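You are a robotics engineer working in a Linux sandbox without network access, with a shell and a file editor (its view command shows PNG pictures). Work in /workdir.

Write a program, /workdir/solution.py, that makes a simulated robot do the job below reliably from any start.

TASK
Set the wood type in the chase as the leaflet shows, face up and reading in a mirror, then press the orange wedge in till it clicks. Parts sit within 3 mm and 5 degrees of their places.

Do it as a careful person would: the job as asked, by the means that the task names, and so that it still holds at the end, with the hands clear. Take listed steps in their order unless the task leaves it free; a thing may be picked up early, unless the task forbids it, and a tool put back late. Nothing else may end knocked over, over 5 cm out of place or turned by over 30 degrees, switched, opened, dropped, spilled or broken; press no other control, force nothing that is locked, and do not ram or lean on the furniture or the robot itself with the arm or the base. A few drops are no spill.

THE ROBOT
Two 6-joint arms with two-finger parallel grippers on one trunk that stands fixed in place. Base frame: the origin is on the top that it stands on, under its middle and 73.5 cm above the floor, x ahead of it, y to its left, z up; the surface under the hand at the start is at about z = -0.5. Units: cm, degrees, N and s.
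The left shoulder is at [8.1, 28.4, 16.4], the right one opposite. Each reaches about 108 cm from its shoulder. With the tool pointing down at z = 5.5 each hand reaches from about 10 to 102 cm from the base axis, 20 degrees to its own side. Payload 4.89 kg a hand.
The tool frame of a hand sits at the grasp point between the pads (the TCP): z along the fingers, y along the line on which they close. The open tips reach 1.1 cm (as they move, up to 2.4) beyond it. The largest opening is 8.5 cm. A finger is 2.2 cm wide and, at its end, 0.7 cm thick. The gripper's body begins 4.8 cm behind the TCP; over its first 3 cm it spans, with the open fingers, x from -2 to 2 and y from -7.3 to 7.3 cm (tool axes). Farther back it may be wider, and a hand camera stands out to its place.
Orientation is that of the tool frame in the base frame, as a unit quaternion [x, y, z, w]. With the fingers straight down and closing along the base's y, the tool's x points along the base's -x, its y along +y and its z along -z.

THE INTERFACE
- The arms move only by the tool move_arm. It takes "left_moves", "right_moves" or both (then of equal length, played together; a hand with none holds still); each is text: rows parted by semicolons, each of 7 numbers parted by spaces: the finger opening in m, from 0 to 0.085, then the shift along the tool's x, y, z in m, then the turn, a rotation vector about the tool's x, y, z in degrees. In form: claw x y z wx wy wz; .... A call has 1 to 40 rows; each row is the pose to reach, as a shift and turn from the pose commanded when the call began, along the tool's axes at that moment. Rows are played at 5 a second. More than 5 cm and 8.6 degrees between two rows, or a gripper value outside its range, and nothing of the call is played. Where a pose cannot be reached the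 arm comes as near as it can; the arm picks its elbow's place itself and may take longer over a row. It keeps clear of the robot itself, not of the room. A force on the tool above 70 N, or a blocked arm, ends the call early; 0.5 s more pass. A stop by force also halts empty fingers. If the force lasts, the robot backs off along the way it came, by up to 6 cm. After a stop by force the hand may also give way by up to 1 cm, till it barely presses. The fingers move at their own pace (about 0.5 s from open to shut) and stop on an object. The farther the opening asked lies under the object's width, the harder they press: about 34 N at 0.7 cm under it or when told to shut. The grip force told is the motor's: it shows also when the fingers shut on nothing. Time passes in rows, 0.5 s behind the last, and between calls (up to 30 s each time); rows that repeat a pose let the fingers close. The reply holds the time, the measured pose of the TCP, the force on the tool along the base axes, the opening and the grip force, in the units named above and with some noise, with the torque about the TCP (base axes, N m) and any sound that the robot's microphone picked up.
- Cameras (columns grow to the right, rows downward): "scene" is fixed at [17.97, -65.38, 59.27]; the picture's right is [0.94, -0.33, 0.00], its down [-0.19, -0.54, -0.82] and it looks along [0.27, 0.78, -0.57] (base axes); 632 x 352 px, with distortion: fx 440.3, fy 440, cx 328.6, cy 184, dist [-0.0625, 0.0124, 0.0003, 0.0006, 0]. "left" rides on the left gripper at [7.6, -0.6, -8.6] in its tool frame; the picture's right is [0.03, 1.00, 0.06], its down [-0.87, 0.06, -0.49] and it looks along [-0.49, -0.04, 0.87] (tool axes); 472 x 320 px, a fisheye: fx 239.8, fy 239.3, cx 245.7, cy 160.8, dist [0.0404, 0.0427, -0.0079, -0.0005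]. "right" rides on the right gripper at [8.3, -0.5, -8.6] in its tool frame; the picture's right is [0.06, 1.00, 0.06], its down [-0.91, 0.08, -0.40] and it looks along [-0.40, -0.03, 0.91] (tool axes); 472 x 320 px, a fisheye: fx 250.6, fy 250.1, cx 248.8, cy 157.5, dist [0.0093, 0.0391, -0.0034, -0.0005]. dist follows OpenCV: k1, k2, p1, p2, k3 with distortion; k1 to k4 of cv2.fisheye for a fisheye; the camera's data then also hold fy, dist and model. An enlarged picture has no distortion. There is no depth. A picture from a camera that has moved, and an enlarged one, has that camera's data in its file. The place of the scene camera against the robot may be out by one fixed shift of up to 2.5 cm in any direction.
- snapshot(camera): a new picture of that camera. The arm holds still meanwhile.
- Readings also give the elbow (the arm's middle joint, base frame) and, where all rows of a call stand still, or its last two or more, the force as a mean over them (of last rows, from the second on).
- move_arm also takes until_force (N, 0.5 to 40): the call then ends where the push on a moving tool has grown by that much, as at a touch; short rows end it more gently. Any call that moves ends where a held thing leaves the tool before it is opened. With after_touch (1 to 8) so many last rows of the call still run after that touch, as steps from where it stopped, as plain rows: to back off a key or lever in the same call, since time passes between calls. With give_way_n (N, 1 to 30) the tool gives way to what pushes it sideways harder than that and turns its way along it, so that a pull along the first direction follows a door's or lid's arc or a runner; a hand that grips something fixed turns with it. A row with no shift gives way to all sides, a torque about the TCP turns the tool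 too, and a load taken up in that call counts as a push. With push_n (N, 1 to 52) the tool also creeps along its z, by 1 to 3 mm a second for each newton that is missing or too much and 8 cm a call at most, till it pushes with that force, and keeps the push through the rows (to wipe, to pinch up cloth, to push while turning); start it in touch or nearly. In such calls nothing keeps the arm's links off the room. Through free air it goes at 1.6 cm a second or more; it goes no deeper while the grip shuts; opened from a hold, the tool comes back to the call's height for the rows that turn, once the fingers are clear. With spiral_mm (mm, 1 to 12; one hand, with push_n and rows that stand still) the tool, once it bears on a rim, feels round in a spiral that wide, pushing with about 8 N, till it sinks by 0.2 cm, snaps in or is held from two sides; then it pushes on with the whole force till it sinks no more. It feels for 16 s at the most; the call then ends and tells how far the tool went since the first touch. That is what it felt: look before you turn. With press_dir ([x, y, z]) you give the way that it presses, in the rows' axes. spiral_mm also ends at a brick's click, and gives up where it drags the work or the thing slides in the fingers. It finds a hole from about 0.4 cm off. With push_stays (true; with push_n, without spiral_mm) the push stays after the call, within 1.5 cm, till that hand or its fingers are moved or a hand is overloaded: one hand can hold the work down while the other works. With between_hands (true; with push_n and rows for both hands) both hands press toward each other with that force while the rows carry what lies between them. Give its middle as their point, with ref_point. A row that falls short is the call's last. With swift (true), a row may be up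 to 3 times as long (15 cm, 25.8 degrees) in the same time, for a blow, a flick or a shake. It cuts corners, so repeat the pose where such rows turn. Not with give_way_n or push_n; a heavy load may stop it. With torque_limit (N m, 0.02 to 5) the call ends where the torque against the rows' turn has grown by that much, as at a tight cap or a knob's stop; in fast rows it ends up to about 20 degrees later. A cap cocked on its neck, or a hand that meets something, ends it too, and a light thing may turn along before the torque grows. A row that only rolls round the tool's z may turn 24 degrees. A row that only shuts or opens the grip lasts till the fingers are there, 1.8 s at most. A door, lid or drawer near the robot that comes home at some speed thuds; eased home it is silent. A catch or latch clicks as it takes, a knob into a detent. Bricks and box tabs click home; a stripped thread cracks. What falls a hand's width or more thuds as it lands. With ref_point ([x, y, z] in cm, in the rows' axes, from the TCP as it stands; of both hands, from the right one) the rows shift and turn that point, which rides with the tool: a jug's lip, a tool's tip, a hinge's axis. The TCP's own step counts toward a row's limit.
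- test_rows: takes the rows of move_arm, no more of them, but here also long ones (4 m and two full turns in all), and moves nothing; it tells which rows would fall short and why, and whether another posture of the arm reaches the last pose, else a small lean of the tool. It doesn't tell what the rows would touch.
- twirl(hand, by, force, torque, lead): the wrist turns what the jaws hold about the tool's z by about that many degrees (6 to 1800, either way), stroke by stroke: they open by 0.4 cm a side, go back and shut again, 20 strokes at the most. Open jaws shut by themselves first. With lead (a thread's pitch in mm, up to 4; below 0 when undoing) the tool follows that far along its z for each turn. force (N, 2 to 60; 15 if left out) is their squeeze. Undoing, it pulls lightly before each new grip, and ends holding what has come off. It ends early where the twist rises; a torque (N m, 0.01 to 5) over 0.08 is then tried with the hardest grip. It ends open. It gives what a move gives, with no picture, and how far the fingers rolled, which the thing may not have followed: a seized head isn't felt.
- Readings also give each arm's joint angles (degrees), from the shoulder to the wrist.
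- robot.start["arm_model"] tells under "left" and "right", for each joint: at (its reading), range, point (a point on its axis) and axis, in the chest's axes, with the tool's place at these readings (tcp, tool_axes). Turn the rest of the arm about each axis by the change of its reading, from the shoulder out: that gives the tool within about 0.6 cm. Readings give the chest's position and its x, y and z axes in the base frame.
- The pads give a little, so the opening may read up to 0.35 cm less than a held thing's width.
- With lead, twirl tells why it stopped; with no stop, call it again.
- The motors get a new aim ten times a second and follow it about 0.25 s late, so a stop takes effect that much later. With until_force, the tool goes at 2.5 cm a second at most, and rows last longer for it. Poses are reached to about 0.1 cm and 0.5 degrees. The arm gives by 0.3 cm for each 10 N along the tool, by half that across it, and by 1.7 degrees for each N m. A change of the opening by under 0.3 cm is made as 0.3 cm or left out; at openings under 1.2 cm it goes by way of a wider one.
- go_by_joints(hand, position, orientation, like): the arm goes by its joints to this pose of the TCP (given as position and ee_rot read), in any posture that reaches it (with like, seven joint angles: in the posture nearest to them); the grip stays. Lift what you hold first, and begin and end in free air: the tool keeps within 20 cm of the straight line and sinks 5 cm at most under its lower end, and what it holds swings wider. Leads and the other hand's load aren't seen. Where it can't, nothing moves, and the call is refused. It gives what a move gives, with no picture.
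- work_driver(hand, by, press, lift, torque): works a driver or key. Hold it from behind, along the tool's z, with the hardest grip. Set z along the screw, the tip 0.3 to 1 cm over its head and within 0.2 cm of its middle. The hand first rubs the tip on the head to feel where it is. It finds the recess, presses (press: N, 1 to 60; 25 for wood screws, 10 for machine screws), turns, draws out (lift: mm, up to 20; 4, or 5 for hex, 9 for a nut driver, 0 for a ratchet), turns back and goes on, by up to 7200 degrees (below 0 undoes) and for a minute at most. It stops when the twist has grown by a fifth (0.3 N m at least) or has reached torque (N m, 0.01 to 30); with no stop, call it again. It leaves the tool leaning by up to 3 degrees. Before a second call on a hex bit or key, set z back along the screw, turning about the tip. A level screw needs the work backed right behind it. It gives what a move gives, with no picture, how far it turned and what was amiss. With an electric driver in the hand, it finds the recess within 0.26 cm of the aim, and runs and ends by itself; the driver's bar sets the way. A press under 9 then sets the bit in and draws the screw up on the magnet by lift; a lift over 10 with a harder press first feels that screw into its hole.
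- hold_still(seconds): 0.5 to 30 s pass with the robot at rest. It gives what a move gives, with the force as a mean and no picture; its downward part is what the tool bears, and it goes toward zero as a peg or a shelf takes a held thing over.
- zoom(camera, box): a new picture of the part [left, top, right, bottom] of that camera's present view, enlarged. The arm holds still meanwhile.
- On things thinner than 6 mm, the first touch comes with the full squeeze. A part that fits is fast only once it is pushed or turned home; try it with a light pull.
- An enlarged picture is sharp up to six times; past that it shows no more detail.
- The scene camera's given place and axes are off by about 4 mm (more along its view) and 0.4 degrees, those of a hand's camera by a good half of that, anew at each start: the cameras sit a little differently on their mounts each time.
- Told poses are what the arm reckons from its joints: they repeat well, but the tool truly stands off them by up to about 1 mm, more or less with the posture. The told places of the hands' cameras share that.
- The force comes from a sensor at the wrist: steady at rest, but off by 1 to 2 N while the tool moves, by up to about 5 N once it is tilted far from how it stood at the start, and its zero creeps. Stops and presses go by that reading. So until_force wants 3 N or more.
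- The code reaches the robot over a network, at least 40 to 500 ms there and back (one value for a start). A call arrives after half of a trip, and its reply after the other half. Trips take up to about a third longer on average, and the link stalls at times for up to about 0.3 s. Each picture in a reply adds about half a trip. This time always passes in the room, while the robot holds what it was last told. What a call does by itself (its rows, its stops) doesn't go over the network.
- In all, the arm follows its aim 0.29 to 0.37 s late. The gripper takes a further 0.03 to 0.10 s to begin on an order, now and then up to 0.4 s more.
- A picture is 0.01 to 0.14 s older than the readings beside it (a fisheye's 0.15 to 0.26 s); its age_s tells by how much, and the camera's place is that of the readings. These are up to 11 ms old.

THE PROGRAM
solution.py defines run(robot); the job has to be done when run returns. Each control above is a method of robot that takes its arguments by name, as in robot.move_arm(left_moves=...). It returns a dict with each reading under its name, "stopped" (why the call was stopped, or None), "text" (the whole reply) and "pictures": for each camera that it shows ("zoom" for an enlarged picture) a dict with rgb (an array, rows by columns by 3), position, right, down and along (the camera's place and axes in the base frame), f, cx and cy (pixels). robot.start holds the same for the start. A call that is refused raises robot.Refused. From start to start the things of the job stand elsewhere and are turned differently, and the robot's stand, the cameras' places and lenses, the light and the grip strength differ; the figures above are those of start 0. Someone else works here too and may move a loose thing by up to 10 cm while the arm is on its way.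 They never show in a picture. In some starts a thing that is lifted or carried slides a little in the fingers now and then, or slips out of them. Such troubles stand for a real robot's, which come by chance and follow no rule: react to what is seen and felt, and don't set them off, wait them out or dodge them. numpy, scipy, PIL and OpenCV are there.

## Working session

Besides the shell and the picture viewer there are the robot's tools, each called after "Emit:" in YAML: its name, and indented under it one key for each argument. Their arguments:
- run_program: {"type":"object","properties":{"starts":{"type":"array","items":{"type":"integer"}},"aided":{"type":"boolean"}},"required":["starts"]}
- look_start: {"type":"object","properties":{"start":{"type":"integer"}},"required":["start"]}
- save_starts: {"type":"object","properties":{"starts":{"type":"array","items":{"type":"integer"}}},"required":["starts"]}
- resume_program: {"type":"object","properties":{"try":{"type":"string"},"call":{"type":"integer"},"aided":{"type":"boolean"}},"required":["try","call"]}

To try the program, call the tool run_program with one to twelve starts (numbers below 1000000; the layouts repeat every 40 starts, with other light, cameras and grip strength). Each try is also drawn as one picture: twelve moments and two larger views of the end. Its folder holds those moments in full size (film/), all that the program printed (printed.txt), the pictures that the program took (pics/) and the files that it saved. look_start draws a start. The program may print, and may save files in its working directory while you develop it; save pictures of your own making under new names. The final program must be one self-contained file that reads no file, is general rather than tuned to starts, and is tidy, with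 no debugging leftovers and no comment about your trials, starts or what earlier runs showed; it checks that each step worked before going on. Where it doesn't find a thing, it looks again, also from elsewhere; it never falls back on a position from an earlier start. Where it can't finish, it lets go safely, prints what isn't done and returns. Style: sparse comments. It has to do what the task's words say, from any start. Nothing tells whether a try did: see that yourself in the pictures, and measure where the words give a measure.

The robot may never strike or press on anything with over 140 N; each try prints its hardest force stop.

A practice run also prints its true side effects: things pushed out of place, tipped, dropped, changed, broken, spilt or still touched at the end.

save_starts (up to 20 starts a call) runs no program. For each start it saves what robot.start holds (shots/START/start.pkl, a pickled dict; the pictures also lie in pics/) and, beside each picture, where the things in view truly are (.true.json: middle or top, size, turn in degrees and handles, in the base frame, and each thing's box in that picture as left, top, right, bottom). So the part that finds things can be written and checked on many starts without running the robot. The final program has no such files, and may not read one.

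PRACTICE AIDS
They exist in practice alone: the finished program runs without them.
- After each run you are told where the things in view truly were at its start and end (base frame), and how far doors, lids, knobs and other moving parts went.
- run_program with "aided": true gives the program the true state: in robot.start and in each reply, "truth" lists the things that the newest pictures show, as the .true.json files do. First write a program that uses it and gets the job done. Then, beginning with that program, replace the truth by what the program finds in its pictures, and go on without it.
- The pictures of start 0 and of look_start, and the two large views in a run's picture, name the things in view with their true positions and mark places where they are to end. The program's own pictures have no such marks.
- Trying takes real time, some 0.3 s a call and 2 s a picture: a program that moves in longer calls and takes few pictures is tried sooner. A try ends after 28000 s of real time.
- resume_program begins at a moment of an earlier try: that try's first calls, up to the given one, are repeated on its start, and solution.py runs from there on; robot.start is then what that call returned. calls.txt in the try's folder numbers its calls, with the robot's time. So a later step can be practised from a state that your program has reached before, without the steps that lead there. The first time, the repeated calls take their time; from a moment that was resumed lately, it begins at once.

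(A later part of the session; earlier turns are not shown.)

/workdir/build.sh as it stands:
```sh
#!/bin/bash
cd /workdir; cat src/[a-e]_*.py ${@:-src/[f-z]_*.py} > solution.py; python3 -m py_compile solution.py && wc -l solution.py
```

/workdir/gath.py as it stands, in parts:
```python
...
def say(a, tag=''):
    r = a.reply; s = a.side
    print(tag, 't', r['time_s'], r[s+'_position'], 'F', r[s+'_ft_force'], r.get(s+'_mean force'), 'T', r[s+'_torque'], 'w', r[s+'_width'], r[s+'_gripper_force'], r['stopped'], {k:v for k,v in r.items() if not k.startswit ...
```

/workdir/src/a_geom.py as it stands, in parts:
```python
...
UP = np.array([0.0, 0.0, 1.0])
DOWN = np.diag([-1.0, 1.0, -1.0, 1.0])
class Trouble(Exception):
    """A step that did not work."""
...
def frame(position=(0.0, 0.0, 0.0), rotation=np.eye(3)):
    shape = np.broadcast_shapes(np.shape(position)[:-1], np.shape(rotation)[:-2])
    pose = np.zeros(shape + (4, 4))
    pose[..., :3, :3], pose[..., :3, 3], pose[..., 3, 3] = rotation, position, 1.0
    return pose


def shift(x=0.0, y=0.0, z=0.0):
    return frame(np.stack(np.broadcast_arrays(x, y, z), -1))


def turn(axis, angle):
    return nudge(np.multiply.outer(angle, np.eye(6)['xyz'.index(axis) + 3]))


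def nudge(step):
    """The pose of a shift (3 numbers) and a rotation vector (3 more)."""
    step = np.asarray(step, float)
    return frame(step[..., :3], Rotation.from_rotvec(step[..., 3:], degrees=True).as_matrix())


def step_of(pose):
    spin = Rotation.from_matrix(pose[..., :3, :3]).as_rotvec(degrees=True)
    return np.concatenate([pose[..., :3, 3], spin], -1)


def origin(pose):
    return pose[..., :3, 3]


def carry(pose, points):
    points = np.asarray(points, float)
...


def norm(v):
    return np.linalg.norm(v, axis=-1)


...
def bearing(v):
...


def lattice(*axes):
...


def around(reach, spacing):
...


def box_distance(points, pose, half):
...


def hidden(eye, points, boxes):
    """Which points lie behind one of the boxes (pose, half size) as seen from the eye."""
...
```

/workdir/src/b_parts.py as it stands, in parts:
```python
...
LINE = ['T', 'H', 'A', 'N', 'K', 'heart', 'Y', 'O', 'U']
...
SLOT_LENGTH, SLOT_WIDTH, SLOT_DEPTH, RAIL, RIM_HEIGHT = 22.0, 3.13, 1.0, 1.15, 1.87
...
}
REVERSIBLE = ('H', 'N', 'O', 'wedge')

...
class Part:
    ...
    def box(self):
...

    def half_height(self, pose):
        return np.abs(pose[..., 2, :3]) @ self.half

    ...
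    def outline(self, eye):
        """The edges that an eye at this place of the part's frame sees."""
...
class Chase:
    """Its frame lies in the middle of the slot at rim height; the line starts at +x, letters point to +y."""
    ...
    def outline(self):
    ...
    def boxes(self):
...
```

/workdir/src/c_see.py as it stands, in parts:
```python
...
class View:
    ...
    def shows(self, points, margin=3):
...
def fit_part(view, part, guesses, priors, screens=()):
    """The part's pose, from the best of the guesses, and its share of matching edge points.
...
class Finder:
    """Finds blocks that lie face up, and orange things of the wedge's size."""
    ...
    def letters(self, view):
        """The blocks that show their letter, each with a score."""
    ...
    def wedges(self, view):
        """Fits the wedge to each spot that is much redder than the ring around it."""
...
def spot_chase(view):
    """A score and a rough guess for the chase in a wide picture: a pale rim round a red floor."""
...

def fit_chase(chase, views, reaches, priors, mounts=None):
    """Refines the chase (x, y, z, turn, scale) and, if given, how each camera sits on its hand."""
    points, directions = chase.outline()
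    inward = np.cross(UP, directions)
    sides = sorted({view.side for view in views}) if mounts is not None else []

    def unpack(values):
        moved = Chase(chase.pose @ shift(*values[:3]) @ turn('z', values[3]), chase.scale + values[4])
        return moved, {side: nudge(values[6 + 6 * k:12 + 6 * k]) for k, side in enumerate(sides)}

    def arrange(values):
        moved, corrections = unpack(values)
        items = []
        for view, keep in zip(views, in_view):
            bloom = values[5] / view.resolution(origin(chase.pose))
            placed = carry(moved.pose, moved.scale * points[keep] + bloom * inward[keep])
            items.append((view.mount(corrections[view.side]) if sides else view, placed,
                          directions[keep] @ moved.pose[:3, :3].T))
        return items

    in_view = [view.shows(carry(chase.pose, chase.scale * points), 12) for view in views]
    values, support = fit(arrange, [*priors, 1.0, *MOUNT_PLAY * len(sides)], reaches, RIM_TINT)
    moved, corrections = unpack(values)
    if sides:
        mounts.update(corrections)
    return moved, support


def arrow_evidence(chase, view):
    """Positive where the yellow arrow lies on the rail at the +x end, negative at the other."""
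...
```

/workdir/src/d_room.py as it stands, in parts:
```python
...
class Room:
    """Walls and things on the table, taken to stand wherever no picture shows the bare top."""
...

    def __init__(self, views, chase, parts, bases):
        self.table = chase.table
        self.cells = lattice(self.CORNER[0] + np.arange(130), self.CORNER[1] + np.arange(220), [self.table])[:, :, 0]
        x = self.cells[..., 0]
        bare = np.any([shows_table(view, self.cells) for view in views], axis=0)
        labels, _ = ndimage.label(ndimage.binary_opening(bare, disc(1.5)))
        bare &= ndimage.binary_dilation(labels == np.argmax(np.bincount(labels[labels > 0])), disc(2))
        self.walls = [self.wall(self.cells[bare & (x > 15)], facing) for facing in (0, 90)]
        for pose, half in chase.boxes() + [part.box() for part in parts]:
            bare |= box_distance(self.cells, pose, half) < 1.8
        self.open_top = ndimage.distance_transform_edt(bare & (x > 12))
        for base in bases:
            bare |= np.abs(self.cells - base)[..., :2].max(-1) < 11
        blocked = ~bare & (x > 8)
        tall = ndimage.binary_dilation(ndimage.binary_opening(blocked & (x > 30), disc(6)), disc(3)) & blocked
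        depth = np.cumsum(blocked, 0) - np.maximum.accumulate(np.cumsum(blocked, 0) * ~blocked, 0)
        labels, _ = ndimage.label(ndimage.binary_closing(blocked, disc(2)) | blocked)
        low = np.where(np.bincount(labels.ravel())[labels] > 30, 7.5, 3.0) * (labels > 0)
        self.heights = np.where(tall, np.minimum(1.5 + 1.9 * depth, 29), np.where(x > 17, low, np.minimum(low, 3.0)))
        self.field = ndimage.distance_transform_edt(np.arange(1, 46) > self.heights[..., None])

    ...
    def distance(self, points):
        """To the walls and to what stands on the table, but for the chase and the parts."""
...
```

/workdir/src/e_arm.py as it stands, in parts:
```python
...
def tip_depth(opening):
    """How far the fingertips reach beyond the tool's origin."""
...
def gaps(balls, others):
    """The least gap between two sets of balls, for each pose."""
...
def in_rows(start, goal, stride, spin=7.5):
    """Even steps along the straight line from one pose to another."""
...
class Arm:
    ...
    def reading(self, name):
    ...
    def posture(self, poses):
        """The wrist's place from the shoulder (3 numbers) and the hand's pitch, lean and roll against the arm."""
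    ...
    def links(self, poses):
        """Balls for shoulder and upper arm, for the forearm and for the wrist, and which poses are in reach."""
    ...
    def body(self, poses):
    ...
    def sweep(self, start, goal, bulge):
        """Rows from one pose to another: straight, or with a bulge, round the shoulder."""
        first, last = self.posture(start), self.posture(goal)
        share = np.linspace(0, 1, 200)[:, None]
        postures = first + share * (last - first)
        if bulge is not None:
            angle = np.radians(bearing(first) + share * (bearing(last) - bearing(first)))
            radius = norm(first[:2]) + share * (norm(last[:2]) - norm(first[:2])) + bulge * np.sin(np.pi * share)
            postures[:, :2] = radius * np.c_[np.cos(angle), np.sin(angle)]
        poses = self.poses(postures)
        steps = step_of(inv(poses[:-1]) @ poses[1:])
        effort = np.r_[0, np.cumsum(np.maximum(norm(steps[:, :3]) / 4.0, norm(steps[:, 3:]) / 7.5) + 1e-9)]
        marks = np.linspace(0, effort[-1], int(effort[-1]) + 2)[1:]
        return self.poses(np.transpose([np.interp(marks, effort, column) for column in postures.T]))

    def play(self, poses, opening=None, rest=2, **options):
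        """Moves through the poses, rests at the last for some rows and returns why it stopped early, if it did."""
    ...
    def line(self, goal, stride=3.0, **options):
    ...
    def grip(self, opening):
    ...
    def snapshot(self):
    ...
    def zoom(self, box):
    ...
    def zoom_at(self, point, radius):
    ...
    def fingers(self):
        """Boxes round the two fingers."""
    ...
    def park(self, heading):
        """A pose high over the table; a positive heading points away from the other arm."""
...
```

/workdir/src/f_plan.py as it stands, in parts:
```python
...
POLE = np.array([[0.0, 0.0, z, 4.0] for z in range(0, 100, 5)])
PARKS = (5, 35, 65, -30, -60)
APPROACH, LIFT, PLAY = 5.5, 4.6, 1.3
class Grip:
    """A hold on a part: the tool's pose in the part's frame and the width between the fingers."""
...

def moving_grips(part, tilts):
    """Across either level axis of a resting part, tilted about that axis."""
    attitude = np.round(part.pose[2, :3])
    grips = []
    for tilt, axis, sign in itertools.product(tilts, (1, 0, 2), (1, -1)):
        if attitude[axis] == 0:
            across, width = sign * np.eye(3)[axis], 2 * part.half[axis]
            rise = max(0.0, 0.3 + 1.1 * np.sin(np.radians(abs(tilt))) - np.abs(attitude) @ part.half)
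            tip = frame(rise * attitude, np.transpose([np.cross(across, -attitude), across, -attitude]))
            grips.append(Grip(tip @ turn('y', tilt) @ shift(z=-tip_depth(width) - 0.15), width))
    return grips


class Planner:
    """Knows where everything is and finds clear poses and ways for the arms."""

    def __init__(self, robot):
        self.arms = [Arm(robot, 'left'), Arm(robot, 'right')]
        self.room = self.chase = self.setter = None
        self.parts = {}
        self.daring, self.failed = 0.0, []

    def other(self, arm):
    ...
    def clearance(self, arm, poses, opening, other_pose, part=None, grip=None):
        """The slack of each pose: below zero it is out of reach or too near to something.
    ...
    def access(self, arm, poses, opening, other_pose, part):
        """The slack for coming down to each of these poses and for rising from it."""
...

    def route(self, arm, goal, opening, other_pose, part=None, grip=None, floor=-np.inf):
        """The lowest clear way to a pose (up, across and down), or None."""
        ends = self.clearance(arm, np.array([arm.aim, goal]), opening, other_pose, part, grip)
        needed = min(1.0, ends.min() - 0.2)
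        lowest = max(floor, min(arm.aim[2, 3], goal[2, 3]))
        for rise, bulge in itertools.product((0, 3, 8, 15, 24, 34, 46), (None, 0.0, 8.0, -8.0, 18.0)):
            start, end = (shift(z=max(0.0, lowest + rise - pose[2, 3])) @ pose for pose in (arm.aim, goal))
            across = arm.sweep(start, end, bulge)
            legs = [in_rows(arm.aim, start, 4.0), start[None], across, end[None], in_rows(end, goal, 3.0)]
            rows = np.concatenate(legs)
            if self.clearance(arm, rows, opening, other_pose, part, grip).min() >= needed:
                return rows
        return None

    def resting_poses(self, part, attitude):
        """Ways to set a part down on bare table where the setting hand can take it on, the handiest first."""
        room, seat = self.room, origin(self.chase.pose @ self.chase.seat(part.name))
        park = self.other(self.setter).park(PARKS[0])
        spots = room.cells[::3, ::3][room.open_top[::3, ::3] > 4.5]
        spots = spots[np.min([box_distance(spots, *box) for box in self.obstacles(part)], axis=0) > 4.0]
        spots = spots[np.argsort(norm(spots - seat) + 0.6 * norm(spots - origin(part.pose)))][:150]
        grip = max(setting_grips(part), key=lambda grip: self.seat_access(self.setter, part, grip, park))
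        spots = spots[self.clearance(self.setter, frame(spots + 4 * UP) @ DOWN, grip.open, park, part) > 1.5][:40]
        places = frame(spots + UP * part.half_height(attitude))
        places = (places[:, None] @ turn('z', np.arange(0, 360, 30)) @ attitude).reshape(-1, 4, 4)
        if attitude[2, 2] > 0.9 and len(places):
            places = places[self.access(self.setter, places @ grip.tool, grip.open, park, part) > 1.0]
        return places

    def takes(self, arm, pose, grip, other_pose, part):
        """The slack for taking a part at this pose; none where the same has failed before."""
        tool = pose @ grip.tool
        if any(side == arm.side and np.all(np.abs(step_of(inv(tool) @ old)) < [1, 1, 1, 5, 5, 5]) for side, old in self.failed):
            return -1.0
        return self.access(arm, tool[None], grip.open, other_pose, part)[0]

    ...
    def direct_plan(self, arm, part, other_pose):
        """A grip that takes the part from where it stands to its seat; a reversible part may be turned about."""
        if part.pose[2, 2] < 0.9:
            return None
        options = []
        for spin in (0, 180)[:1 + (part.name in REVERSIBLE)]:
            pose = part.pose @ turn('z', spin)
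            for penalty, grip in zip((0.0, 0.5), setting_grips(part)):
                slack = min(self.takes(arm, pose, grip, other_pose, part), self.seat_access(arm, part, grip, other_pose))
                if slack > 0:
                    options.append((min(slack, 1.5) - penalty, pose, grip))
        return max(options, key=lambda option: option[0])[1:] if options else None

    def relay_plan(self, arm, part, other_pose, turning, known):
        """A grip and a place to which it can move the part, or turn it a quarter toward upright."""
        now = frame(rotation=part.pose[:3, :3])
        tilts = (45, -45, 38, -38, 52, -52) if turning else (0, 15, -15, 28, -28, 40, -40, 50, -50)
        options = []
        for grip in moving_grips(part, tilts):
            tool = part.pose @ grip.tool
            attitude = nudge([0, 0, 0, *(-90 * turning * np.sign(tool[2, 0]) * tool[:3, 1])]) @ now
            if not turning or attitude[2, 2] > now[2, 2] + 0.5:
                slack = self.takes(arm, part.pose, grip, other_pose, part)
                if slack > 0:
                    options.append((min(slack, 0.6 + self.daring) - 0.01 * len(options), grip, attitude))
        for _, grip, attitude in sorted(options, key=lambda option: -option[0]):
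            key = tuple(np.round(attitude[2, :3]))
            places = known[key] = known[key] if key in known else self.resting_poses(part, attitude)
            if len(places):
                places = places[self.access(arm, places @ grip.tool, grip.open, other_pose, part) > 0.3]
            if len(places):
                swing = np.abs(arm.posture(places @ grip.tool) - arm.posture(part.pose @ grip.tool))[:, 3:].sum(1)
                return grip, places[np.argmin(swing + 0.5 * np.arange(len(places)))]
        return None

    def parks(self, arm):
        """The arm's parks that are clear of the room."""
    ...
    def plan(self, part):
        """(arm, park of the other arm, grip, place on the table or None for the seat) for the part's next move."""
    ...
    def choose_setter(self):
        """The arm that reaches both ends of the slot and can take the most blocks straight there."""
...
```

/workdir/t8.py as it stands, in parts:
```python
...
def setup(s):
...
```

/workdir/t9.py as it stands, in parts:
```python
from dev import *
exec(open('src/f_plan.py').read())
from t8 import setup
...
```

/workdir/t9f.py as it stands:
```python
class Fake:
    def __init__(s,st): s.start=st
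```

```bash
cd /workdir && python3 - <<'E'
s=open('src/e_arm.py').read()
s=s.replace('''        poses = self.poses(postures)
        steps = step_of(inv(poses[:-1]) @ poses[1:])
''','''        postures[:, 2] += np.linspace(start[2, 3], goal[2, 3], 200) - self.poses(postures)[:, 2, 3]
        poses = self.poses(postures)
        steps = step_of(inv(poses[:-1]) @ poses[1:])
''')
open('src/e_arm.py','w').write(s)
s=open('src/f_plan.py').read()
a=s.index("    def route(self"); b=s.index("    def resting_poses(")
s=s[:a]+'''    def route(self, arm, goal, opening, other_pose, part=None, grip=None, floor=-np.inf):
        """The lowest clear way to a pose (up, across and down), or None."""
        ends = self.clearance(arm, np.array([arm.aim, goal]), opening, other_pose, part, grip).min()
        lowest = max(floor, min(arm.aim[2, 3], goal[2, 3]))
        best, fallback = min(0.0, ends - 0.3), None
        for rise, bulge in itertools.product((0, 3, 8, 15, 24, 34, 46), (None, 0.0, 8.0, -8.0, 18.0)):
            start, end = (shift(z=max(0.0, lowest + rise - pose[2, 3])) @ pose for pose in (arm.aim, goal))
            rows = np.concatenate([in_rows(arm.aim, start, 4.0), start[None], arm.sweep(start, end, bulge),
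                                   end[None], in_rows(end, goal, 3.0)])
            slack = self.clearance(arm, rows, opening, other_pose, part, grip).min()
            if slack >= min(1.0, ends - 0.2):
                return rows
            if slack > best:
                best, fallback = slack + 0.2, rows
        return fallback

'''+s[b:]
s=s.replace('''grip.open, park, part) > 1.5][:40]''','''grip.open, park, part) > 1.5 + self.daring][:40]''')
s=s.replace('''grip.open, park, part) > 1.0]''','''grip.open, park, part) > 1.0]''')
s=s.replace('''        spots = spots[self.clearance(self.setter, frame(spots + 4 * UP) @ DOWN, grip.open, park, part) > 1.5 + self.daring][:40]''','''        above = frame(spots + 8 * UP) @ DOWN
        spots = spots[self.clearance(self.setter, above, grip.open, park, part) > 2.0 + self.daring][:40]''')
open('src/f_plan.py','w').write(s)
E
python3 t9.py 41 46 50 65 78; cat > t10.py <<'E'
from dev import *
exec(open('src/f_plan.py').read())
from t8 import setup
from t9f import Fake
for s in (41,78):
    st,W,c,parts=setup(s)
    if c.pose[0,1]<0: c.pose=c.pose@turn('z',180)
    P=Planner(Fake(st)); P.chase=c; P.parts={p.name:p for p in parts}
    P.room=Room(W,c,parts,[a.base for a in P.arms]); P.choose_setter(); a=P.setter; park=P.other(a).park(5)
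    p=P.parts['wedge']; print(p.pose,c.table,p.half)
    names='reach wrist hand fore pole other room table c c c'.split()+[q for q in P.parts if q!='wedge']
    for g in moving_grips(p,(45,-45,38,-38)):
        G=p.pose@g.tool; P.clearance(a,np.array([G,G@shift(z=-5.5)]),g.open,park,p); w=P.why.min(1)
        print(round(g.width,1),[(names[k],round(w[k],1)) for k in np.nonzero(w<0.3)[0]],end='; ')
E
python3 t10.py
```

```text
1 right 6s T:r H:r A:rP N:r K:r heart:r Y:rP O:r U:r(39>30,29)r wedge:r(0>33,17)r(0>33,17)r(0>33,17)r(0>33,17)
6 left 6s T:l H:l A:l N:l K:l heart:l(15>42,35)l Y:l(15>42,35)l O:l(27>42,32)l U:l(0>45,44)l wedge:l(38>45,53)l!a
10 right 2s T:r H:r A:r N:r K:r heart:r Y:r O:r U:r wedge:l(37>36,20)r
25 right 8s T:r(15>21,-19)r H:rP A:r N:r K:l(27>30,11)r heart:r(50>36,-16)r Y:r(15>30,8)r O:r U:r(39>30,2)r wedge:r(0>30,11)l(37>18,-16)r
38 left 9s T:l H:l A:l(39>39,23)l N:l K:l heart:l Y:l O:l(28>45,47)l U:l wedge:l(0>45,47)l(0>45,47)l(0>45,47)l(0>45,47)
[[-0.    -0.743 -0.669 31.2  ]
 [ 0.    -0.669  0.743 18.4  ]
 [-1.     0.     0.    -0.2  ]
 [ 0.     0.     0.     1.   ]] -0.8999999999999999 [0.746 1.398 1.072]
2.8 [('fore', -1.0), ('pole', -2.8), ('other', -5.9), ('c', -0.3)]; 2.8 []; 2.1 []; 2.1 []; 2.8 []; 2.8 [('pole', -2.8), ('other', -5.9), ('c', -0.3)]; 2.1 []; 2.1 [('reach', -9.0)]; 2.8 [('fore', 0.1), ('pole', -0.9), ('other', -3.7), ('c', -0.3)]; 2.8 []; 2.1 []; 2.1 []; 2.8 []; 2.8 [('pole', -0.9), ('other', -3.7), ('c', -0.3)]; 2.1 []; 2.1 [('reach', -9.0)]; [[-0.    -0.208 -0.978 41.8  ]
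 [ 0.    -0.978  0.208 29.6  ]
 [-1.     0.     0.    -0.1  ]
 [ 0.     0.     0.     1.   ]] -0.8999999999999999 [0.849 1.592 1.221]
3.2 [('reach', -9.0), ('wrist', -14.1), ('hand', -1.9)]; 3.2 [('room', -4.8)]; 2.4 []; 2.4 [('fore', -1.0)]; 3.2 [('reach', -9.0), ('room', -4.8)]; 3.2 [('reach', -9.0), ('wrist', -14.1), ('hand', -1.9)]; 2.4 [('K', -0.7)]; 2.4 [('N', -1.4)]; 3.2 [('reach', -9.0), ('wrist', -9.3)]; 3.2 [('room', -1.6)]; 2.4 []; 2.4 []; 3.2 [('reach', -9.0), ('room', -3.2)]; 3.2 [('reach', -9.0), ('wrist', -9.3)]; 2.4 []; 2.4 []; 
```

```bash
cd /workdir && python3 - <<'E'
s=open('src/f_plan.py').read()
a=s.index("def moving_grips("); b=s.index("class Planner")
s=s[:a]+'''def moving_grips(part, attitude, turning):
    """Tilted grips across a level axis of a resting part, each with the attitude in which it is set down again.

    Turning ones bring the part a quarter turn nearer to upright.
    """
    up = np.round(attitude[2, :3])
    tilts = (45, -45, 38, -38, 52, -52) if turning else (0, 15, -15, 28, -28, 40, -40, 50, -50)
    for tilt, axis, sign in itertools.product(tilts, np.flatnonzero(up == 0), (1, -1)):
        across, width = sign * np.eye(3)[axis], 2 * part.half[axis]
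        after = attitude @ nudge([0, 0, 0, *(-90 * turning * np.sign(tilt) * across)])
        if not turning or after[2, 2] > attitude[2, 2] + 0.5:
            rise = max(0.0, 0.3 + 1.1 * np.sin(np.radians(abs(tilt))) - part.half_height(attitude))
            tip = frame(rise * up, np.transpose([np.cross(across, -up), across, -up]))
            yield Grip(tip @ turn('y', tilt) @ shift(z=-tip_depth(width) - 0.15), width), after


'''+s[b:]
a=s.index("        if attitude[2, 2] > 0.9 and len(places):"); b=s.index("    def takes(")
s=s[:a]+'''        grips = [grip] if attitude[2, 2] > 0.9 else [grip for grip, _ in moving_grips(part, attitude, True)][:2]
        if len(places):
            slack = [self.access(self.setter, places @ grip.tool, grip.open, park, part) for grip in grips]
            places = places[np.max(slack, axis=0) > 0.6]
        return places

'''+s[b:]
a=s.index("        now = frame(rotation=part.pose[:3, :3])\n        tilts"); b=s.index("        for _, grip, attitude in sorted(")
s=s[:a]+'''        options = []
        for grip, attitude in moving_grips(part, frame(rotation=part.pose[:3, :3]), turning):
            slack = self.takes(arm, part.pose, grip, other_pose, part)
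            if slack > 0:
                options.append((min(slack, 0.6 + self.daring) - 0.01 * len(options), grip, attitude))
'''+s[b:]
open('src/f_plan.py','w').write(s)
E
python3 t9.py 41 46 78
```

```text
1 right 4s T:r H:r A:rP N:r K:r heart:r Y:rP O:r U:r(39>30,29)r wedge:r(0>36,11)r(45>36,11)r
6 left 6s T:l H:l A:l N:l K:l heart:l(15>42,35)l Y:l(15>42,35)l O:l(27>24,23)l U:l(0>45,44)l wedge:l(38>45,53)l!a
38 left 7s T:l H:l A:l(39>39,23)l N:l K:l heart:l Y:l O:l(28>45,47)l U:l wedge:l(0>45,44)l(44>45,47)l
```

```bash
cd /workdir && cat > src/g_job.py <<'E'


# ---------------------------------------------------------------- the job

STATIONS = ((0, 38, 30, 0), (0, 38, 30, 25), (1, 36, -20, 0), (1, 38, -2, 25))
SURVEY_HEIGHT = 37.0


def log(*items):  #DEV
    print(*[np.round(i, 2).tolist() if isinstance(i, (np.ndarray, float, np.floating)) else i for i in items])  #DEV


class Job(Planner):
    def __init__(self, robot):
        super().__init__(robot)
        self.finder = None
        self.wide_views, self.cleared = [], []
        self.arrow = 0.0

    # ------------------------------------------------------------ moving

    def travel(self, arm, goal, opening, park=None, part=None, grip=None, floor=-np.inf):
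        """Brings a hand to a pose, after sending the other arm to the given park."""
        other = self.other(arm)
        if park is not None and norm(origin(other.aim) - origin(park)) > 1.0:
            if self.route(other, park, other.opening, arm.aim) is None:
                self.travel(arm, arm.park(PARKS[0]), opening, None, part, grip)
            self.travel(other, park, other.opening)
        rows = self.route(arm, goal, opening, other.aim, part, grip, floor)
        if rows is None:
            raise Trouble(f'no clear way for the {arm.side} arm')
        stopped = arm.play(rows, opening)
        if stopped or norm(origin(arm.pose) - origin(goal)) > 0.7:
            log('SHORT', arm.side, stopped, origin(arm.pose), origin(goal), arm.reply['text'][-300:])  #DEV
            arm.aim = arm.pose
            raise Trouble(f'the {arm.side} arm did not get through')

    def park_for(self, arm, poses):
        """The other arm's first park that leaves room for the most of these poses, and which those are."""
        options = [(park, self.clearance(arm, poses, 8.5, park) > 0.5) for park in self.parks(self.other(arm))]
        return max(options, key=lambda option: option[1].sum())

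    # ------------------------------------------------------------ finding things

    def find_chase(self, arm, wide):
        score, guess = spot_chase(wide)
        if score > 0.45:
            view = arm.zoom_at(origin(guess.pose), 14.5)
            if view.shows(carry(guess.pose, guess.outline()[0])).all():
                chase, support = fit_chase(guess, [view], (0.8, 0.5, 0.3, 0.15), [1, 0.5, 0.15, 3, 0.05])
                log('chase', arm.side, score, support, origin(chase.pose), chase.scale)  #DEV
                if support > 0.85 and 0.8 < chase.scale < 1.2:
                    self.adopt_chase(chase, [view])

    def adopt_chase(self, chase, views):
        """Takes over a fitted chase, turned so that its line starts at the arrow."""
        evidence = sum(arrow_evidence(chase, view) for view in views) + 10 * chase.pose[0, 1]
        self.chase = Chase(chase.pose @ turn('z', 180 * (evidence < 0)), chase.scale)
        self.finder = Finder(self.chase)
        for part in self.parts.values():
            part.rescale(self.chase)
        log('arrow', evidence)  #DEV

    def read(self, view):
        """Notes the loose parts in a picture and returns their names."""
        seen = self.finder.letters(view) + self.finder.wedges(view)
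        names = set()
        for part in sorted(seen, key=lambda part: -part.score):
            old = self.parts.get(part.name)
            rivals = [other for other in self.parts.values()
                      if other is not old and norm(origin(other.pose) - origin(part.pose)) < 1.8]
            in_chase = box_distance(origin(part.pose), *self.chase.boxes()[0]) < 0.5
            if in_chase or part.name in names or any(other.rank() > part.rank() for other in rivals):
                continue
            if old is None or (not old.seated and part.score > old.score):
                self.parts = {name: other for name, other in self.parts.items() if other not in rivals}
                self.parts[part.name] = part
                self.cleared.append(part.box())
                names.add(part.name)
        return names

    def map_room(self):
        self.room = Room(self.wide_views, self.chase, self.cleared, [arm.base for arm in self.arms])

    def survey(self):
        """Looks over the table from high up, above everything that stands on it."""
        for arm in self.arms:
            arm.line(shift(z=max(0.0, SURVEY_HEIGHT - arm.aim[2, 3])) @ arm.aim, opening=8.5)
        tiles = []
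        for index, x, y, tilt in STATIONS:
            arm = self.arms[index]
            goal = shift(x, y, SURVEY_HEIGHT) @ turn('y', tilt) @ DOWN
            self.travel(arm, goal, 8.5, self.other(arm).park(PARKS[1 - index]), floor=SURVEY_HEIGHT)
            wide = arm.snapshot()
            self.wide_views.append(wide)
            side = 0.62 * wide.size[1]
            tiles += [arm.zoom([left, 0, left + side, side]) for left in np.linspace(0, wide.size[0] - side, 3)]
            if self.chase is None:
                self.find_chase(arm, wide)
        if self.chase is None:
            raise Trouble('the chase was not found')
        for view in tiles:
            self.read(view)
        self.map_room()
        log('seen', {n: (round(p.score, 2), *np.round(p.pose[:2, 3], 1).tolist()) for n, p in self.parts.items()})  #DEV

    def look_at(self, point, variant=0):
        """Takes a close look at a place from wherever a hand's camera has a clear line to it."""
        self.daring = 0.0
        outward = bearing(point - min((arm.base for arm in self.arms), key=lambda base: norm(base - point)))
        spins = np.roll([0, 45, -45, 180, 90, -90, 135, -135], -variant)
        for tilt, arm in itertools.product((10, 28, 45), sorted(self.arms, key=lambda arm: arm.aim[2, 3])):
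            poses = frame(point) @ turn('z', outward) @ turn('y', tilt) @ turn('z', spins) @ DOWN @ shift(-4, 0, -27)
            park, clear = self.park_for(arm, poses)
            for pose in poses[clear]:
                ray = np.c_[np.linspace(point + UP, origin(pose @ arm.bracket), 14), np.full(14, 1.0)]
                others = np.concatenate([*arm.links(pose[None])[0][:2], self.other(arm).body(park[None])], 1)
                if min(gaps(ray, others)[0], gaps(ray, POLE)) > 0:
                    self.travel(arm, pose, 8.5, park)
                    self.wide_views.append(arm.snapshot())
                    view = arm.zoom_at(point, 14.0)
                    self.read(view)
                    self.map_room()
                    return view
        return None

    def search(self, name, last_place=None):
        """Looks for a part where it was last seen, then all round the chase."""
        log('search', name, last_place)  #DEV
        table = self.chase.table
        ring = [(0, 16), (0, -16), (22, 12), (-22, 12), (22, -12), (-22, -12), (38, 0), (-38, 0),
                (0, -30), (30, -28), (-30, -28), (0, 0)]
        places = [carry(self.chase.pose, [x, y, table - self.chase.pose[2, 3]]) for x, y in ring]
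        if last_place is not None:
            last_place = np.array([*last_place[:2], table])
            places = [last_place] * 2 + sorted(places, key=lambda place: norm(place - last_place))
        else:
            places.sort(key=lambda place: -abs(place[1] - 5))
        for variant, place in enumerate(places * 2):
            if name not in self.parts and self.room.distance((place + 12 * UP)[None])[0] > 0:
                self.look_at(place, 0 if variant % 2 == 0 else 3 * (1 + variant // len(places)))
        if name not in self.parts:
            raise Trouble(f'the {name} block was not found')

    def calibrate(self):
        """Measures the chase, and the setting hand's camera along with it, from several sides and by touch."""
        arm, chase = self.setter, self.chase
        spots = [(0, 90, 17), (0, -90, 17), (9, 180, 7), (9, 0, 7), (-9, 180, 7), (-9, 0, 7)]
        poses = np.array([chase.pose @ shift(x, 0, z) @ turn('z', spin) @ DOWN for x, spin, z in spots])
        park, clear = self.park_for(arm, poses)
        views = []
        for k in sorted(np.flatnonzero(clear), key=lambda k: arm.posture(poses[k])[5]):
            self.travel(arm, poses[k], 8.5, park)
            views.append(arm.zoom_at(carry(chase.pose, [spots[k][0], 0, 0]), 5.0 if spots[k][0] else 13.0))
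        mounts = {}
        chase, _ = fit_chase(chase, views, (0.8, 0.5, 0.3), [0.5, 0.5, 0.3, 1, 0.03], mounts)
        pokes = chase.pose @ turn('z', np.array([0, 180])) @ shift(z=tip_depth(0)) @ DOWN
        poke = min(pokes, key=lambda pose: abs(arm.posture(pose)[5]))
        self.travel(arm, shift(z=3.0) @ poke, 0.0, park)
        arm.line(shift(z=0.2) @ poke)
        if not arm.line(shift(z=-2.0) @ poke, 0.15, until_force=3.0):
            raise Trouble('the floor of the chase was not felt')
        floor = arm.pose[2, 3] - tip_depth(0)
        log('touch', floor, arm.reading('ft_force'), 'vision', chase.pose[2, 3] - SLOT_DEPTH * chase.scale)  #DEV
        arm.line(shift(z=5.0) @ poke, rest=0)
        chase.pose[2, 3] = floor + SLOT_DEPTH * chase.scale
        chase, support = fit_chase(chase, views, (0.6, 0.3, 0.15, 0.1), [0.3, 0.3, 0.003, 1, 0.02], mounts)
        if support < 0.7:
            raise Trouble('the chase could not be measured')
        arm.mount = mounts[arm.side]
        self.adopt_chase(chase, views)
        self.map_room()
        log('calibrated', arm.side, len(views), support, origin(chase.pose), bearing(chase.pose[:3, 0]), round(chase.scale, 4), 'table', chase.table, step_of(arm.mount))  #DEV

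    def inspect(self, arm, part):
        """Measures a part from just above it. Returns it anew, or None if it is not there."""
        view = arm.zoom_at(origin(part.pose), 4.6)
        seen = self.finder.wedges(view) if part.name == 'wedge' else self.finder.letters(view)
        seen = [other for other in seen if other.name == part.name]
        if not seen:
            return None
        best = max(seen, key=lambda other: other.score)
        if part.name in REVERSIBLE and best.pose[:3, 1] @ part.pose[:3, 1] < 0:
            best.pose = best.pose @ turn('z', 180)
        return best

    # ------------------------------------------------------------ handling

    def holds(self, arm, grip):
        return -0.5 < arm.reading('width') - grip.width < 0.25

    def pick(self, arm, part, grip):
        tool = part.pose @ grip.tool
        arm.line(tool @ shift(z=-2.6), rest=0)
        stopped = arm.line(tool, 0.5, until_force=6.0, rest=1)
        short = (inv(tool) @ arm.pose)[2, 3]
        if short > -0.5:
            arm.grip(grip.width - 1.0)
        log(' pick', stopped, step_of(inv(tool) @ arm.pose)[:3], 'w', arm.reading('width'), grip.width, arm.reading('gripper_force'), arm.reading('ft_force'))  #DEV
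        if short <= -0.5 or not self.holds(arm, grip):
            self.failed.append((arm.side, tool))
            arm.grip(grip.open)
            arm.line(tool @ shift(z=-APPROACH))
            raise Trouble(f'the {part.name} block was not gripped')
        grip.tool = inv(part.pose) @ arm.pose
        arm.line(shift(z=LIFT) @ arm.aim, 1.2, rest=0)

    def measure_hold(self, arm, part, grip):
        """Finds in a picture how the part sits in the fingers now."""
        if not self.holds(arm, grip):
            raise Lost(part, origin(arm.pose))
        pose = arm.pose @ inv(grip.tool)
        view = arm.zoom_at(origin(pose), 3.8)
        slips = lattice(around(0.6, 0.1), [0], around(0.8, 0.1), [0], around(15, 3), [0]).reshape(-1, 6)
        middle = frame(origin(pose), arm.pose[:3, :3])
        across = np.abs(np.round(grip.tool[:3, 1]))
        priors = [*(0.15 - 0.07 * across), *(0.5 + 2.5 * across)]
        seen, support = fit_part(view, part, middle @ nudge(slips) @ inv(middle) @ pose, priors, arm.fingers())
        log(' hold', support, step_of(inv(pose) @ seen), 'w', arm.reading('width'))  #DEV
        if support > 0.45:
            grip.tool = inv(seen) @ arm.pose
        return view

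    def let_go(self, arm, grip):
        arm.grip(grip.width + 0.9)
        arm.line(shift(z=LIFT + 1.0) @ arm.aim, 1.5)

    def put_down(self, arm, part, grip, place):
        self.travel(arm, shift(z=LIFT) @ place @ grip.tool, arm.opening, None, part, grip)
        self.measure_hold(arm, part, grip)
        arm.line(shift(z=1.0) @ place @ grip.tool, 0.5, until_force=4.0, rest=0)
        stopped = arm.line(shift(z=-0.6) @ place @ grip.tool, 0.2, until_force=3.0)
        part.pose = arm.pose @ inv(grip.tool)
        log(' put', stopped, step_of(inv(place) @ part.pose), arm.reading('ft_force'))  #DEV
        part.pose = place
        self.let_go(arm, grip)

    def insert(self, arm, part, grip):
        """Lowers the held part into the slot, a little short of the line, and slides it up to the line."""
        chase, depth = self.chase, SLOT_DEPTH * part.scale
        gap = 0.0 if part.name == 'wedge' else 0.7
        seat = chase.pose @ chase.seat(part.name)

        def tool_at(height, short=gap):
            return seat @ shift(-short, 0, height) @ grip.tool

        def offset():
            return origin(inv(seat) @ arm.pose @ inv(grip.tool))

        self.travel(arm, tool_at(LIFT - 0.8), arm.opening, None, part, grip)
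        arm.line(tool_at(depth + 0.9), 0.5, until_force=4.0)
        view = self.measure_hold(arm, part, grip)
        log(' slot', *slot_check(self, view, arm, part, grip))  #DEV
        arm.line(tool_at(depth + 0.3), 0.5, until_force=4.0)
        log(' hover', offset())  #DEV
        stopped = arm.line(tool_at(0.1), 0.15, until_force=4.0)
        log(' down', stopped, offset(), arm.reading('ft_force'), arm.reading('torque'))  #DEV
        if offset()[2] > depth - 0.3:
            arm.play(arm.aim, push_n=6.0, spiral_mm=3.0)
            log(' spiral', offset(), arm.reading('ft_force'), arm.reply['text'][-250:].replace('\n', '|'))  #DEV
            arm.aim = arm.pose
            arm.line(shift(z=0.1 - offset()[2]) @ arm.aim)
        if gap:
            stopped = arm.line(frame(seat[:3, 0] * (0.5 - offset()[0])) @ arm.aim, 0.12, until_force=5.0)
            log(' slide', stopped, offset(), arm.reading('ft_force'))  #DEV
        stopped = arm.line(shift(z=-0.5) @ arm.aim, 0.1, until_force=3.0)
        log(' floor', stopped, offset(), arm.reading('ft_force'))  #DEV
        self.let_go(arm, grip)
        view = arm.zoom_at(origin(seat), 4.6)
        guesses = seat @ shift(around(0.8, 0.05))
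        screens = arm.fingers() + [other.box() for other in self.parts.values() if other.seated]
        part.pose, support = fit_part(view, part, guesses, [0.15, 0.08, 0.05, 0.5, 0.5, 1.5], screens)
        log(' seated', support, step_of(inv(seat) @ part.pose))  #DEV
        part.seated = True

    def advance(self, name):
        """One move of a part on its way to its seat."""
        if name not in self.parts:
            self.search(name)
        part = self.parts[name]
        arm, park, grip, place = self.plan(part)
        log(name, arm.side, 'seat' if place is None else origin(place), 'at', origin(part.pose), 'tilt', np.degrees(np.arccos(min(1, -(part.pose @ grip.tool)[2, 2]))), 'dare', self.daring, 't', arm.reply['time_s'])  #DEV
        self.travel(arm, part.pose @ grip.tool @ shift(z=-APPROACH), grip.open, park)
        seen = self.inspect(arm, part)
        if seen is None:
            raise Lost(part, origin(part.pose))
        change = step_of(inv(part.pose) @ seen.pose)
        log(' inspect', seen.score, change)  #DEV
        part.pose = seen.pose
        if norm(change[:3]) > 1.0 or norm(change[3:]) > 12:
            return
        self.pick(arm, part, grip)
        if place is None:
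            self.insert(arm, part, grip)
        else:
            self.put_down(arm, part, grip, place)

    def set_part(self, name):
        for _ in range(12):
            try:
                self.advance(name)
            except Lost as lost:
                log('LOST', name, lost.place)  #DEV
                del self.parts[name]
                self.search(name, lost.place)
            if self.parts[name].seated:
                return
        raise Trouble(f'the {name} block could not be set')

    def press_wedge(self):
        arm, wedge = self.setter, self.parts['wedge']
        spin = 0 if arm.aim[:3, 0] @ wedge.pose[:3, 0] < 0 else 180
        seat = self.chase.pose @ self.chase.seat('wedge')
        home = seat @ shift(wedge.half[0] - 1.35, 0, wedge.half[2] + tip_depth(0)) @ turn('z', spin) @ DOWN
        arm.line(shift(z=3.0) @ home, opening=0.0, rest=3)
        stopped = arm.line(shift(z=-0.3) @ home, 0.3, until_force=3.0)
        log('press touch', stopped, origin(inv(home) @ arm.pose), arm.reading('ft_force'))  #DEV
        for k in range(12):
            arm.line(shift(z=-0.17) @ arm.aim)
            log('press', origin(inv(home) @ arm.pose), arm.reading('ft_force'), {k: v for k, v in arm.reply.items() if not k.startswith(('left', 'right', 'chest', 'text', 'pict'))})  #DEV
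        arm.line(shift(z=7.0) @ home, opening=0.0)
        arm.grip(8.5)
        arm.zoom_at(origin(seat), 4.6)

    def work(self):
        self.survey()
        for name in LINE + ['wedge']:
            if name not in self.parts:
                self.search(name)
        self.choose_setter()
        self.calibrate()
        for name in LINE + ['wedge']:
            self.set_part(name)
        self.press_wedge()


class Lost(Exception):
    def __init__(self, part, place):
        self.part, self.place = part, place


def slot_check(job, view, arm, part, grip):  #DEV
    screens = arm.fingers() + [(arm.pose @ inv(grip.tool), part.half + .1)] + [(p.pose, p.half + .15) for p in job.parts.values() if p.seated]  #DEV
    chase, support = fit_chase(job.chase, [view], (0.25, 0.12), [.1, .1, .001, .01, .0001], screens=screens)  #DEV
    return support, origin(inv(job.chase.pose) @ chase.pose)  #DEV


def run(robot):
    job = Job(robot)
    try:
        job.work()
    except Trouble as trouble:
        print('Not done:', trouble)
E
python3 - <<'E'
s=open('src/c_see.py').read()
s=s.replace("def fit_chase(chase, views, reaches, priors, mounts=None):","def fit_chase(chase, views, reaches, priors, mounts=None, screens=()):")
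s=s.replace('''    in_view = [view.shows(carry(chase.pose, chase.scale * points), 12) for view in views]
''','''    guessed = carry(chase.pose, chase.scale * points)
    in_view = [view.shows(guessed, 12) & ~hidden(view.eye, guessed, screens) for view in views]
    if min(keep.sum() for keep in in_view) < 4:
        return chase, 0.0
''')
open('src/c_see.py','w').write(s)
s=open('src/d_room.py').read()
s=s.replace("def __init__(self, views, chase, parts, bases):","def __init__(self, views, chase, known_boxes, bases):").replace("chase.boxes() + [part.box() for part in parts]","chase.boxes() + known_boxes")
open('src/d_room.py','w').write(s)
s=open('src/b_parts.py').read()
s=s.replace('''    def half_height(self, pose):''','''    def rank(self):
        """How far to believe it against another reading of the same place."""
        return 2.0 if self.seated else self.score - 0.1 * (self.name in SPARES)

    def rescale(self, chase):
        self.half *= chase.scale / self.scale
        self.scale = chase.scale
        self.pose[2, 3] = chase.table + self.half_height(self.pose)

    def half_height(self, pose):''')
s=s.replace("REVERSIBLE =","SPARES = ('E', 'L')\nREVERSIBLE =")
open('src/b_parts.py','w').write(s)
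for f in ('t8.py','t9.py','t10.py'):
    s=open(f).read().replace("Room(W,c,parts,","Room(W,c,[p.box() for p in parts],"); open(f,'w').write(s)
E
./build.sh
```

```text
1314 solution.py
```

Emit:
run_program:
  starts: [0]

```text
start 0: the program ran to its end; ended at 162 s after 70 calls; force stops 0; side effects: none; picture: runs/014_start0/film.png
truly, at the start (base frame, cm): letter t type block middle [18.0, 9.9, 0.7], turned 50.0 degrees; letter h type block middle [20.0, 1.0, 0.7], turned -100.0 degrees; letter a type block middle [30.5, 28.2, 0.7], turned -50.0 degrees; letter n type block middle [34.4, -16.6, 0.7], turned 19.0 degrees; letter k type block middle [36.4, -5.6, 0.7], turned 14.0 degrees; heart type block middle [28.3, -15.8, 0.7], turned 62.0 degrees; letter y type block middle [26.9, 21.3, 0.7], turned -56.0 degrees; letter o type block middle [19.5, 22.8, 0.7], turned -113.0 degrees; letter u type block middle [45.3, -16.1, 0.7], turned 36.0 degrees; lock wedge middle [43.6, 14.4, 0.3], turned -39.0 degrees; type leaflet middle [61.7, 0.0, 11.8], turned -87.0 degrees; letter l type block middle [41.3, -27.3, 0.6], turned -107.0 degrees; letter e type block middle [40.3, 30.1, 0.7], turned -54.0 degrees; yellow ribbon spool middle [35.2, -33.7, 3.5], turned 119.0 degrees; blue ribbon spool middle [37.8, -38.3, 3.3], turned -61.0 degrees; spool rest middle [38.0, -38.6, 0.5], turned -61.0 degrees
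truly, at the end (base frame, cm): letter t type block middle [29.8, -6.8, 1.5], turned -91.0 degrees; letter h type block middle [23.0, 10.3, 0.7], turned -102.0 degrees; letter a type block middle [30.5, 28.2, 0.7], turned -50.0 degrees; letter n type block middle [34.4, -16.6, 0.7], turned 19.0 degrees; letter k type block middle [36.4, -5.6, 0.7], turned 14.0 degrees; heart type block middle [28.3, -15.8, 0.7], turned 62.0 degrees; letter y type block middle [26.9, 21.3, 0.7], turned -56.0 degrees; letter o type block middle [19.5, 22.8, 0.7], turned -113.0 degrees; letter u type block middle [45.3, -16.1, 0.7], turned 36.0 degrees; lock wedge middle [43.6, 14.4, 0.3], turned -39.0 degrees; letter l type block middle [41.3, -27.3, 0.6], turned -107.0 degrees; letter e type block middle [40.3, 30.1, 0.7], turned -54.0 degrees; yellow ribbon spool middle [35.2, -33.7, 3.5], turned 119.0 degrees; dispenser cheek middle [20.4, -37.4, 3.5], turned -17.0 degrees; slotted rack middle [23.1, -38.2, 0.3], turned -107.0 degrees; dispenser cheek middle [25.7, -39.1, 3.5], turned -17.0 degrees
chase left 0.8 1.0 [29.84, 3.67, 1.37] 0.99
arrow -79.8
seen {'heart': (0.95, 28.4, -16.0), 'T': (0.89, 18.3, 9.7), 'H': (0.89, 20.3, 0.8), 'wedge': (np.float64(0.85), 43.3, 14.9), 'K': (0.86, 36.6, -5.9), 'N': (0.86, 34.5, -16.8), 'L': (0.85, 41.5, -27.5), 'U': (0.77, 45.4, -16.3), 'A': (0.94, 30.4, 28.6), 'Y': (0.89, 26.7, 21.7), 'E': (0.79, 40.0, 30.4), 'O': (0.84, 19.8, 22.5)}
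touch 0.3 [0.5, -0.3, 0.6] vision 0.9
arrow 315.71
calibrated left 6 0.99 [30.02, 3.17, 1.3] -91.26 1.0 table -0.57 [-0.25, -0.06, -0.14, -0.24, -0.09, -0.21]
T left seat at [18.3, 9.71, 0.58] tilt 0.0 dare 0.0 t 107.8
 inspect 0.84 [-0.01, 0.38, -0.03, -0.0, -0.0, -0.46]
 pick None [-0.06, 0.02, 0.08] w 3.0 3.0 30.6 [0.3, 0.3, 0.3]
 hold 0.95 [0.4, 0.11, -0.44, 0.06, -2.52, 0.11] w 3.0
 slot 1.0 [-0.0, 0.02, -0.0]
 hover [-0.7, 0.01, 1.32]
 down None [-0.68, 0.06, 0.02] [0.7, 0.1, 0.3] [0.0, 0.01, 0.03]
 slide None [0.35, 0.09, 0.13] [2.9, 4.5, 0.4]
 floor None [0.34, 0.07, -0.4] [2.3, 4.5, 1.8]
 seated 0.82 [-0.09, -0.03, -0.06, -0.32, 0.03, -0.02]
H left seat at [20.27, 0.77, 0.58] tilt 0.0 dare 0.0 t 145.2
 inspect 0.8 [0.17, 0.31, -0.08, -0.0, -0.0, 0.45]
 pick None [0.05, 0.03, -0.01] w 1.99 3.0 0.1 [0.3, 0.0, 0.2]
Not done: the H block was not gripped
```

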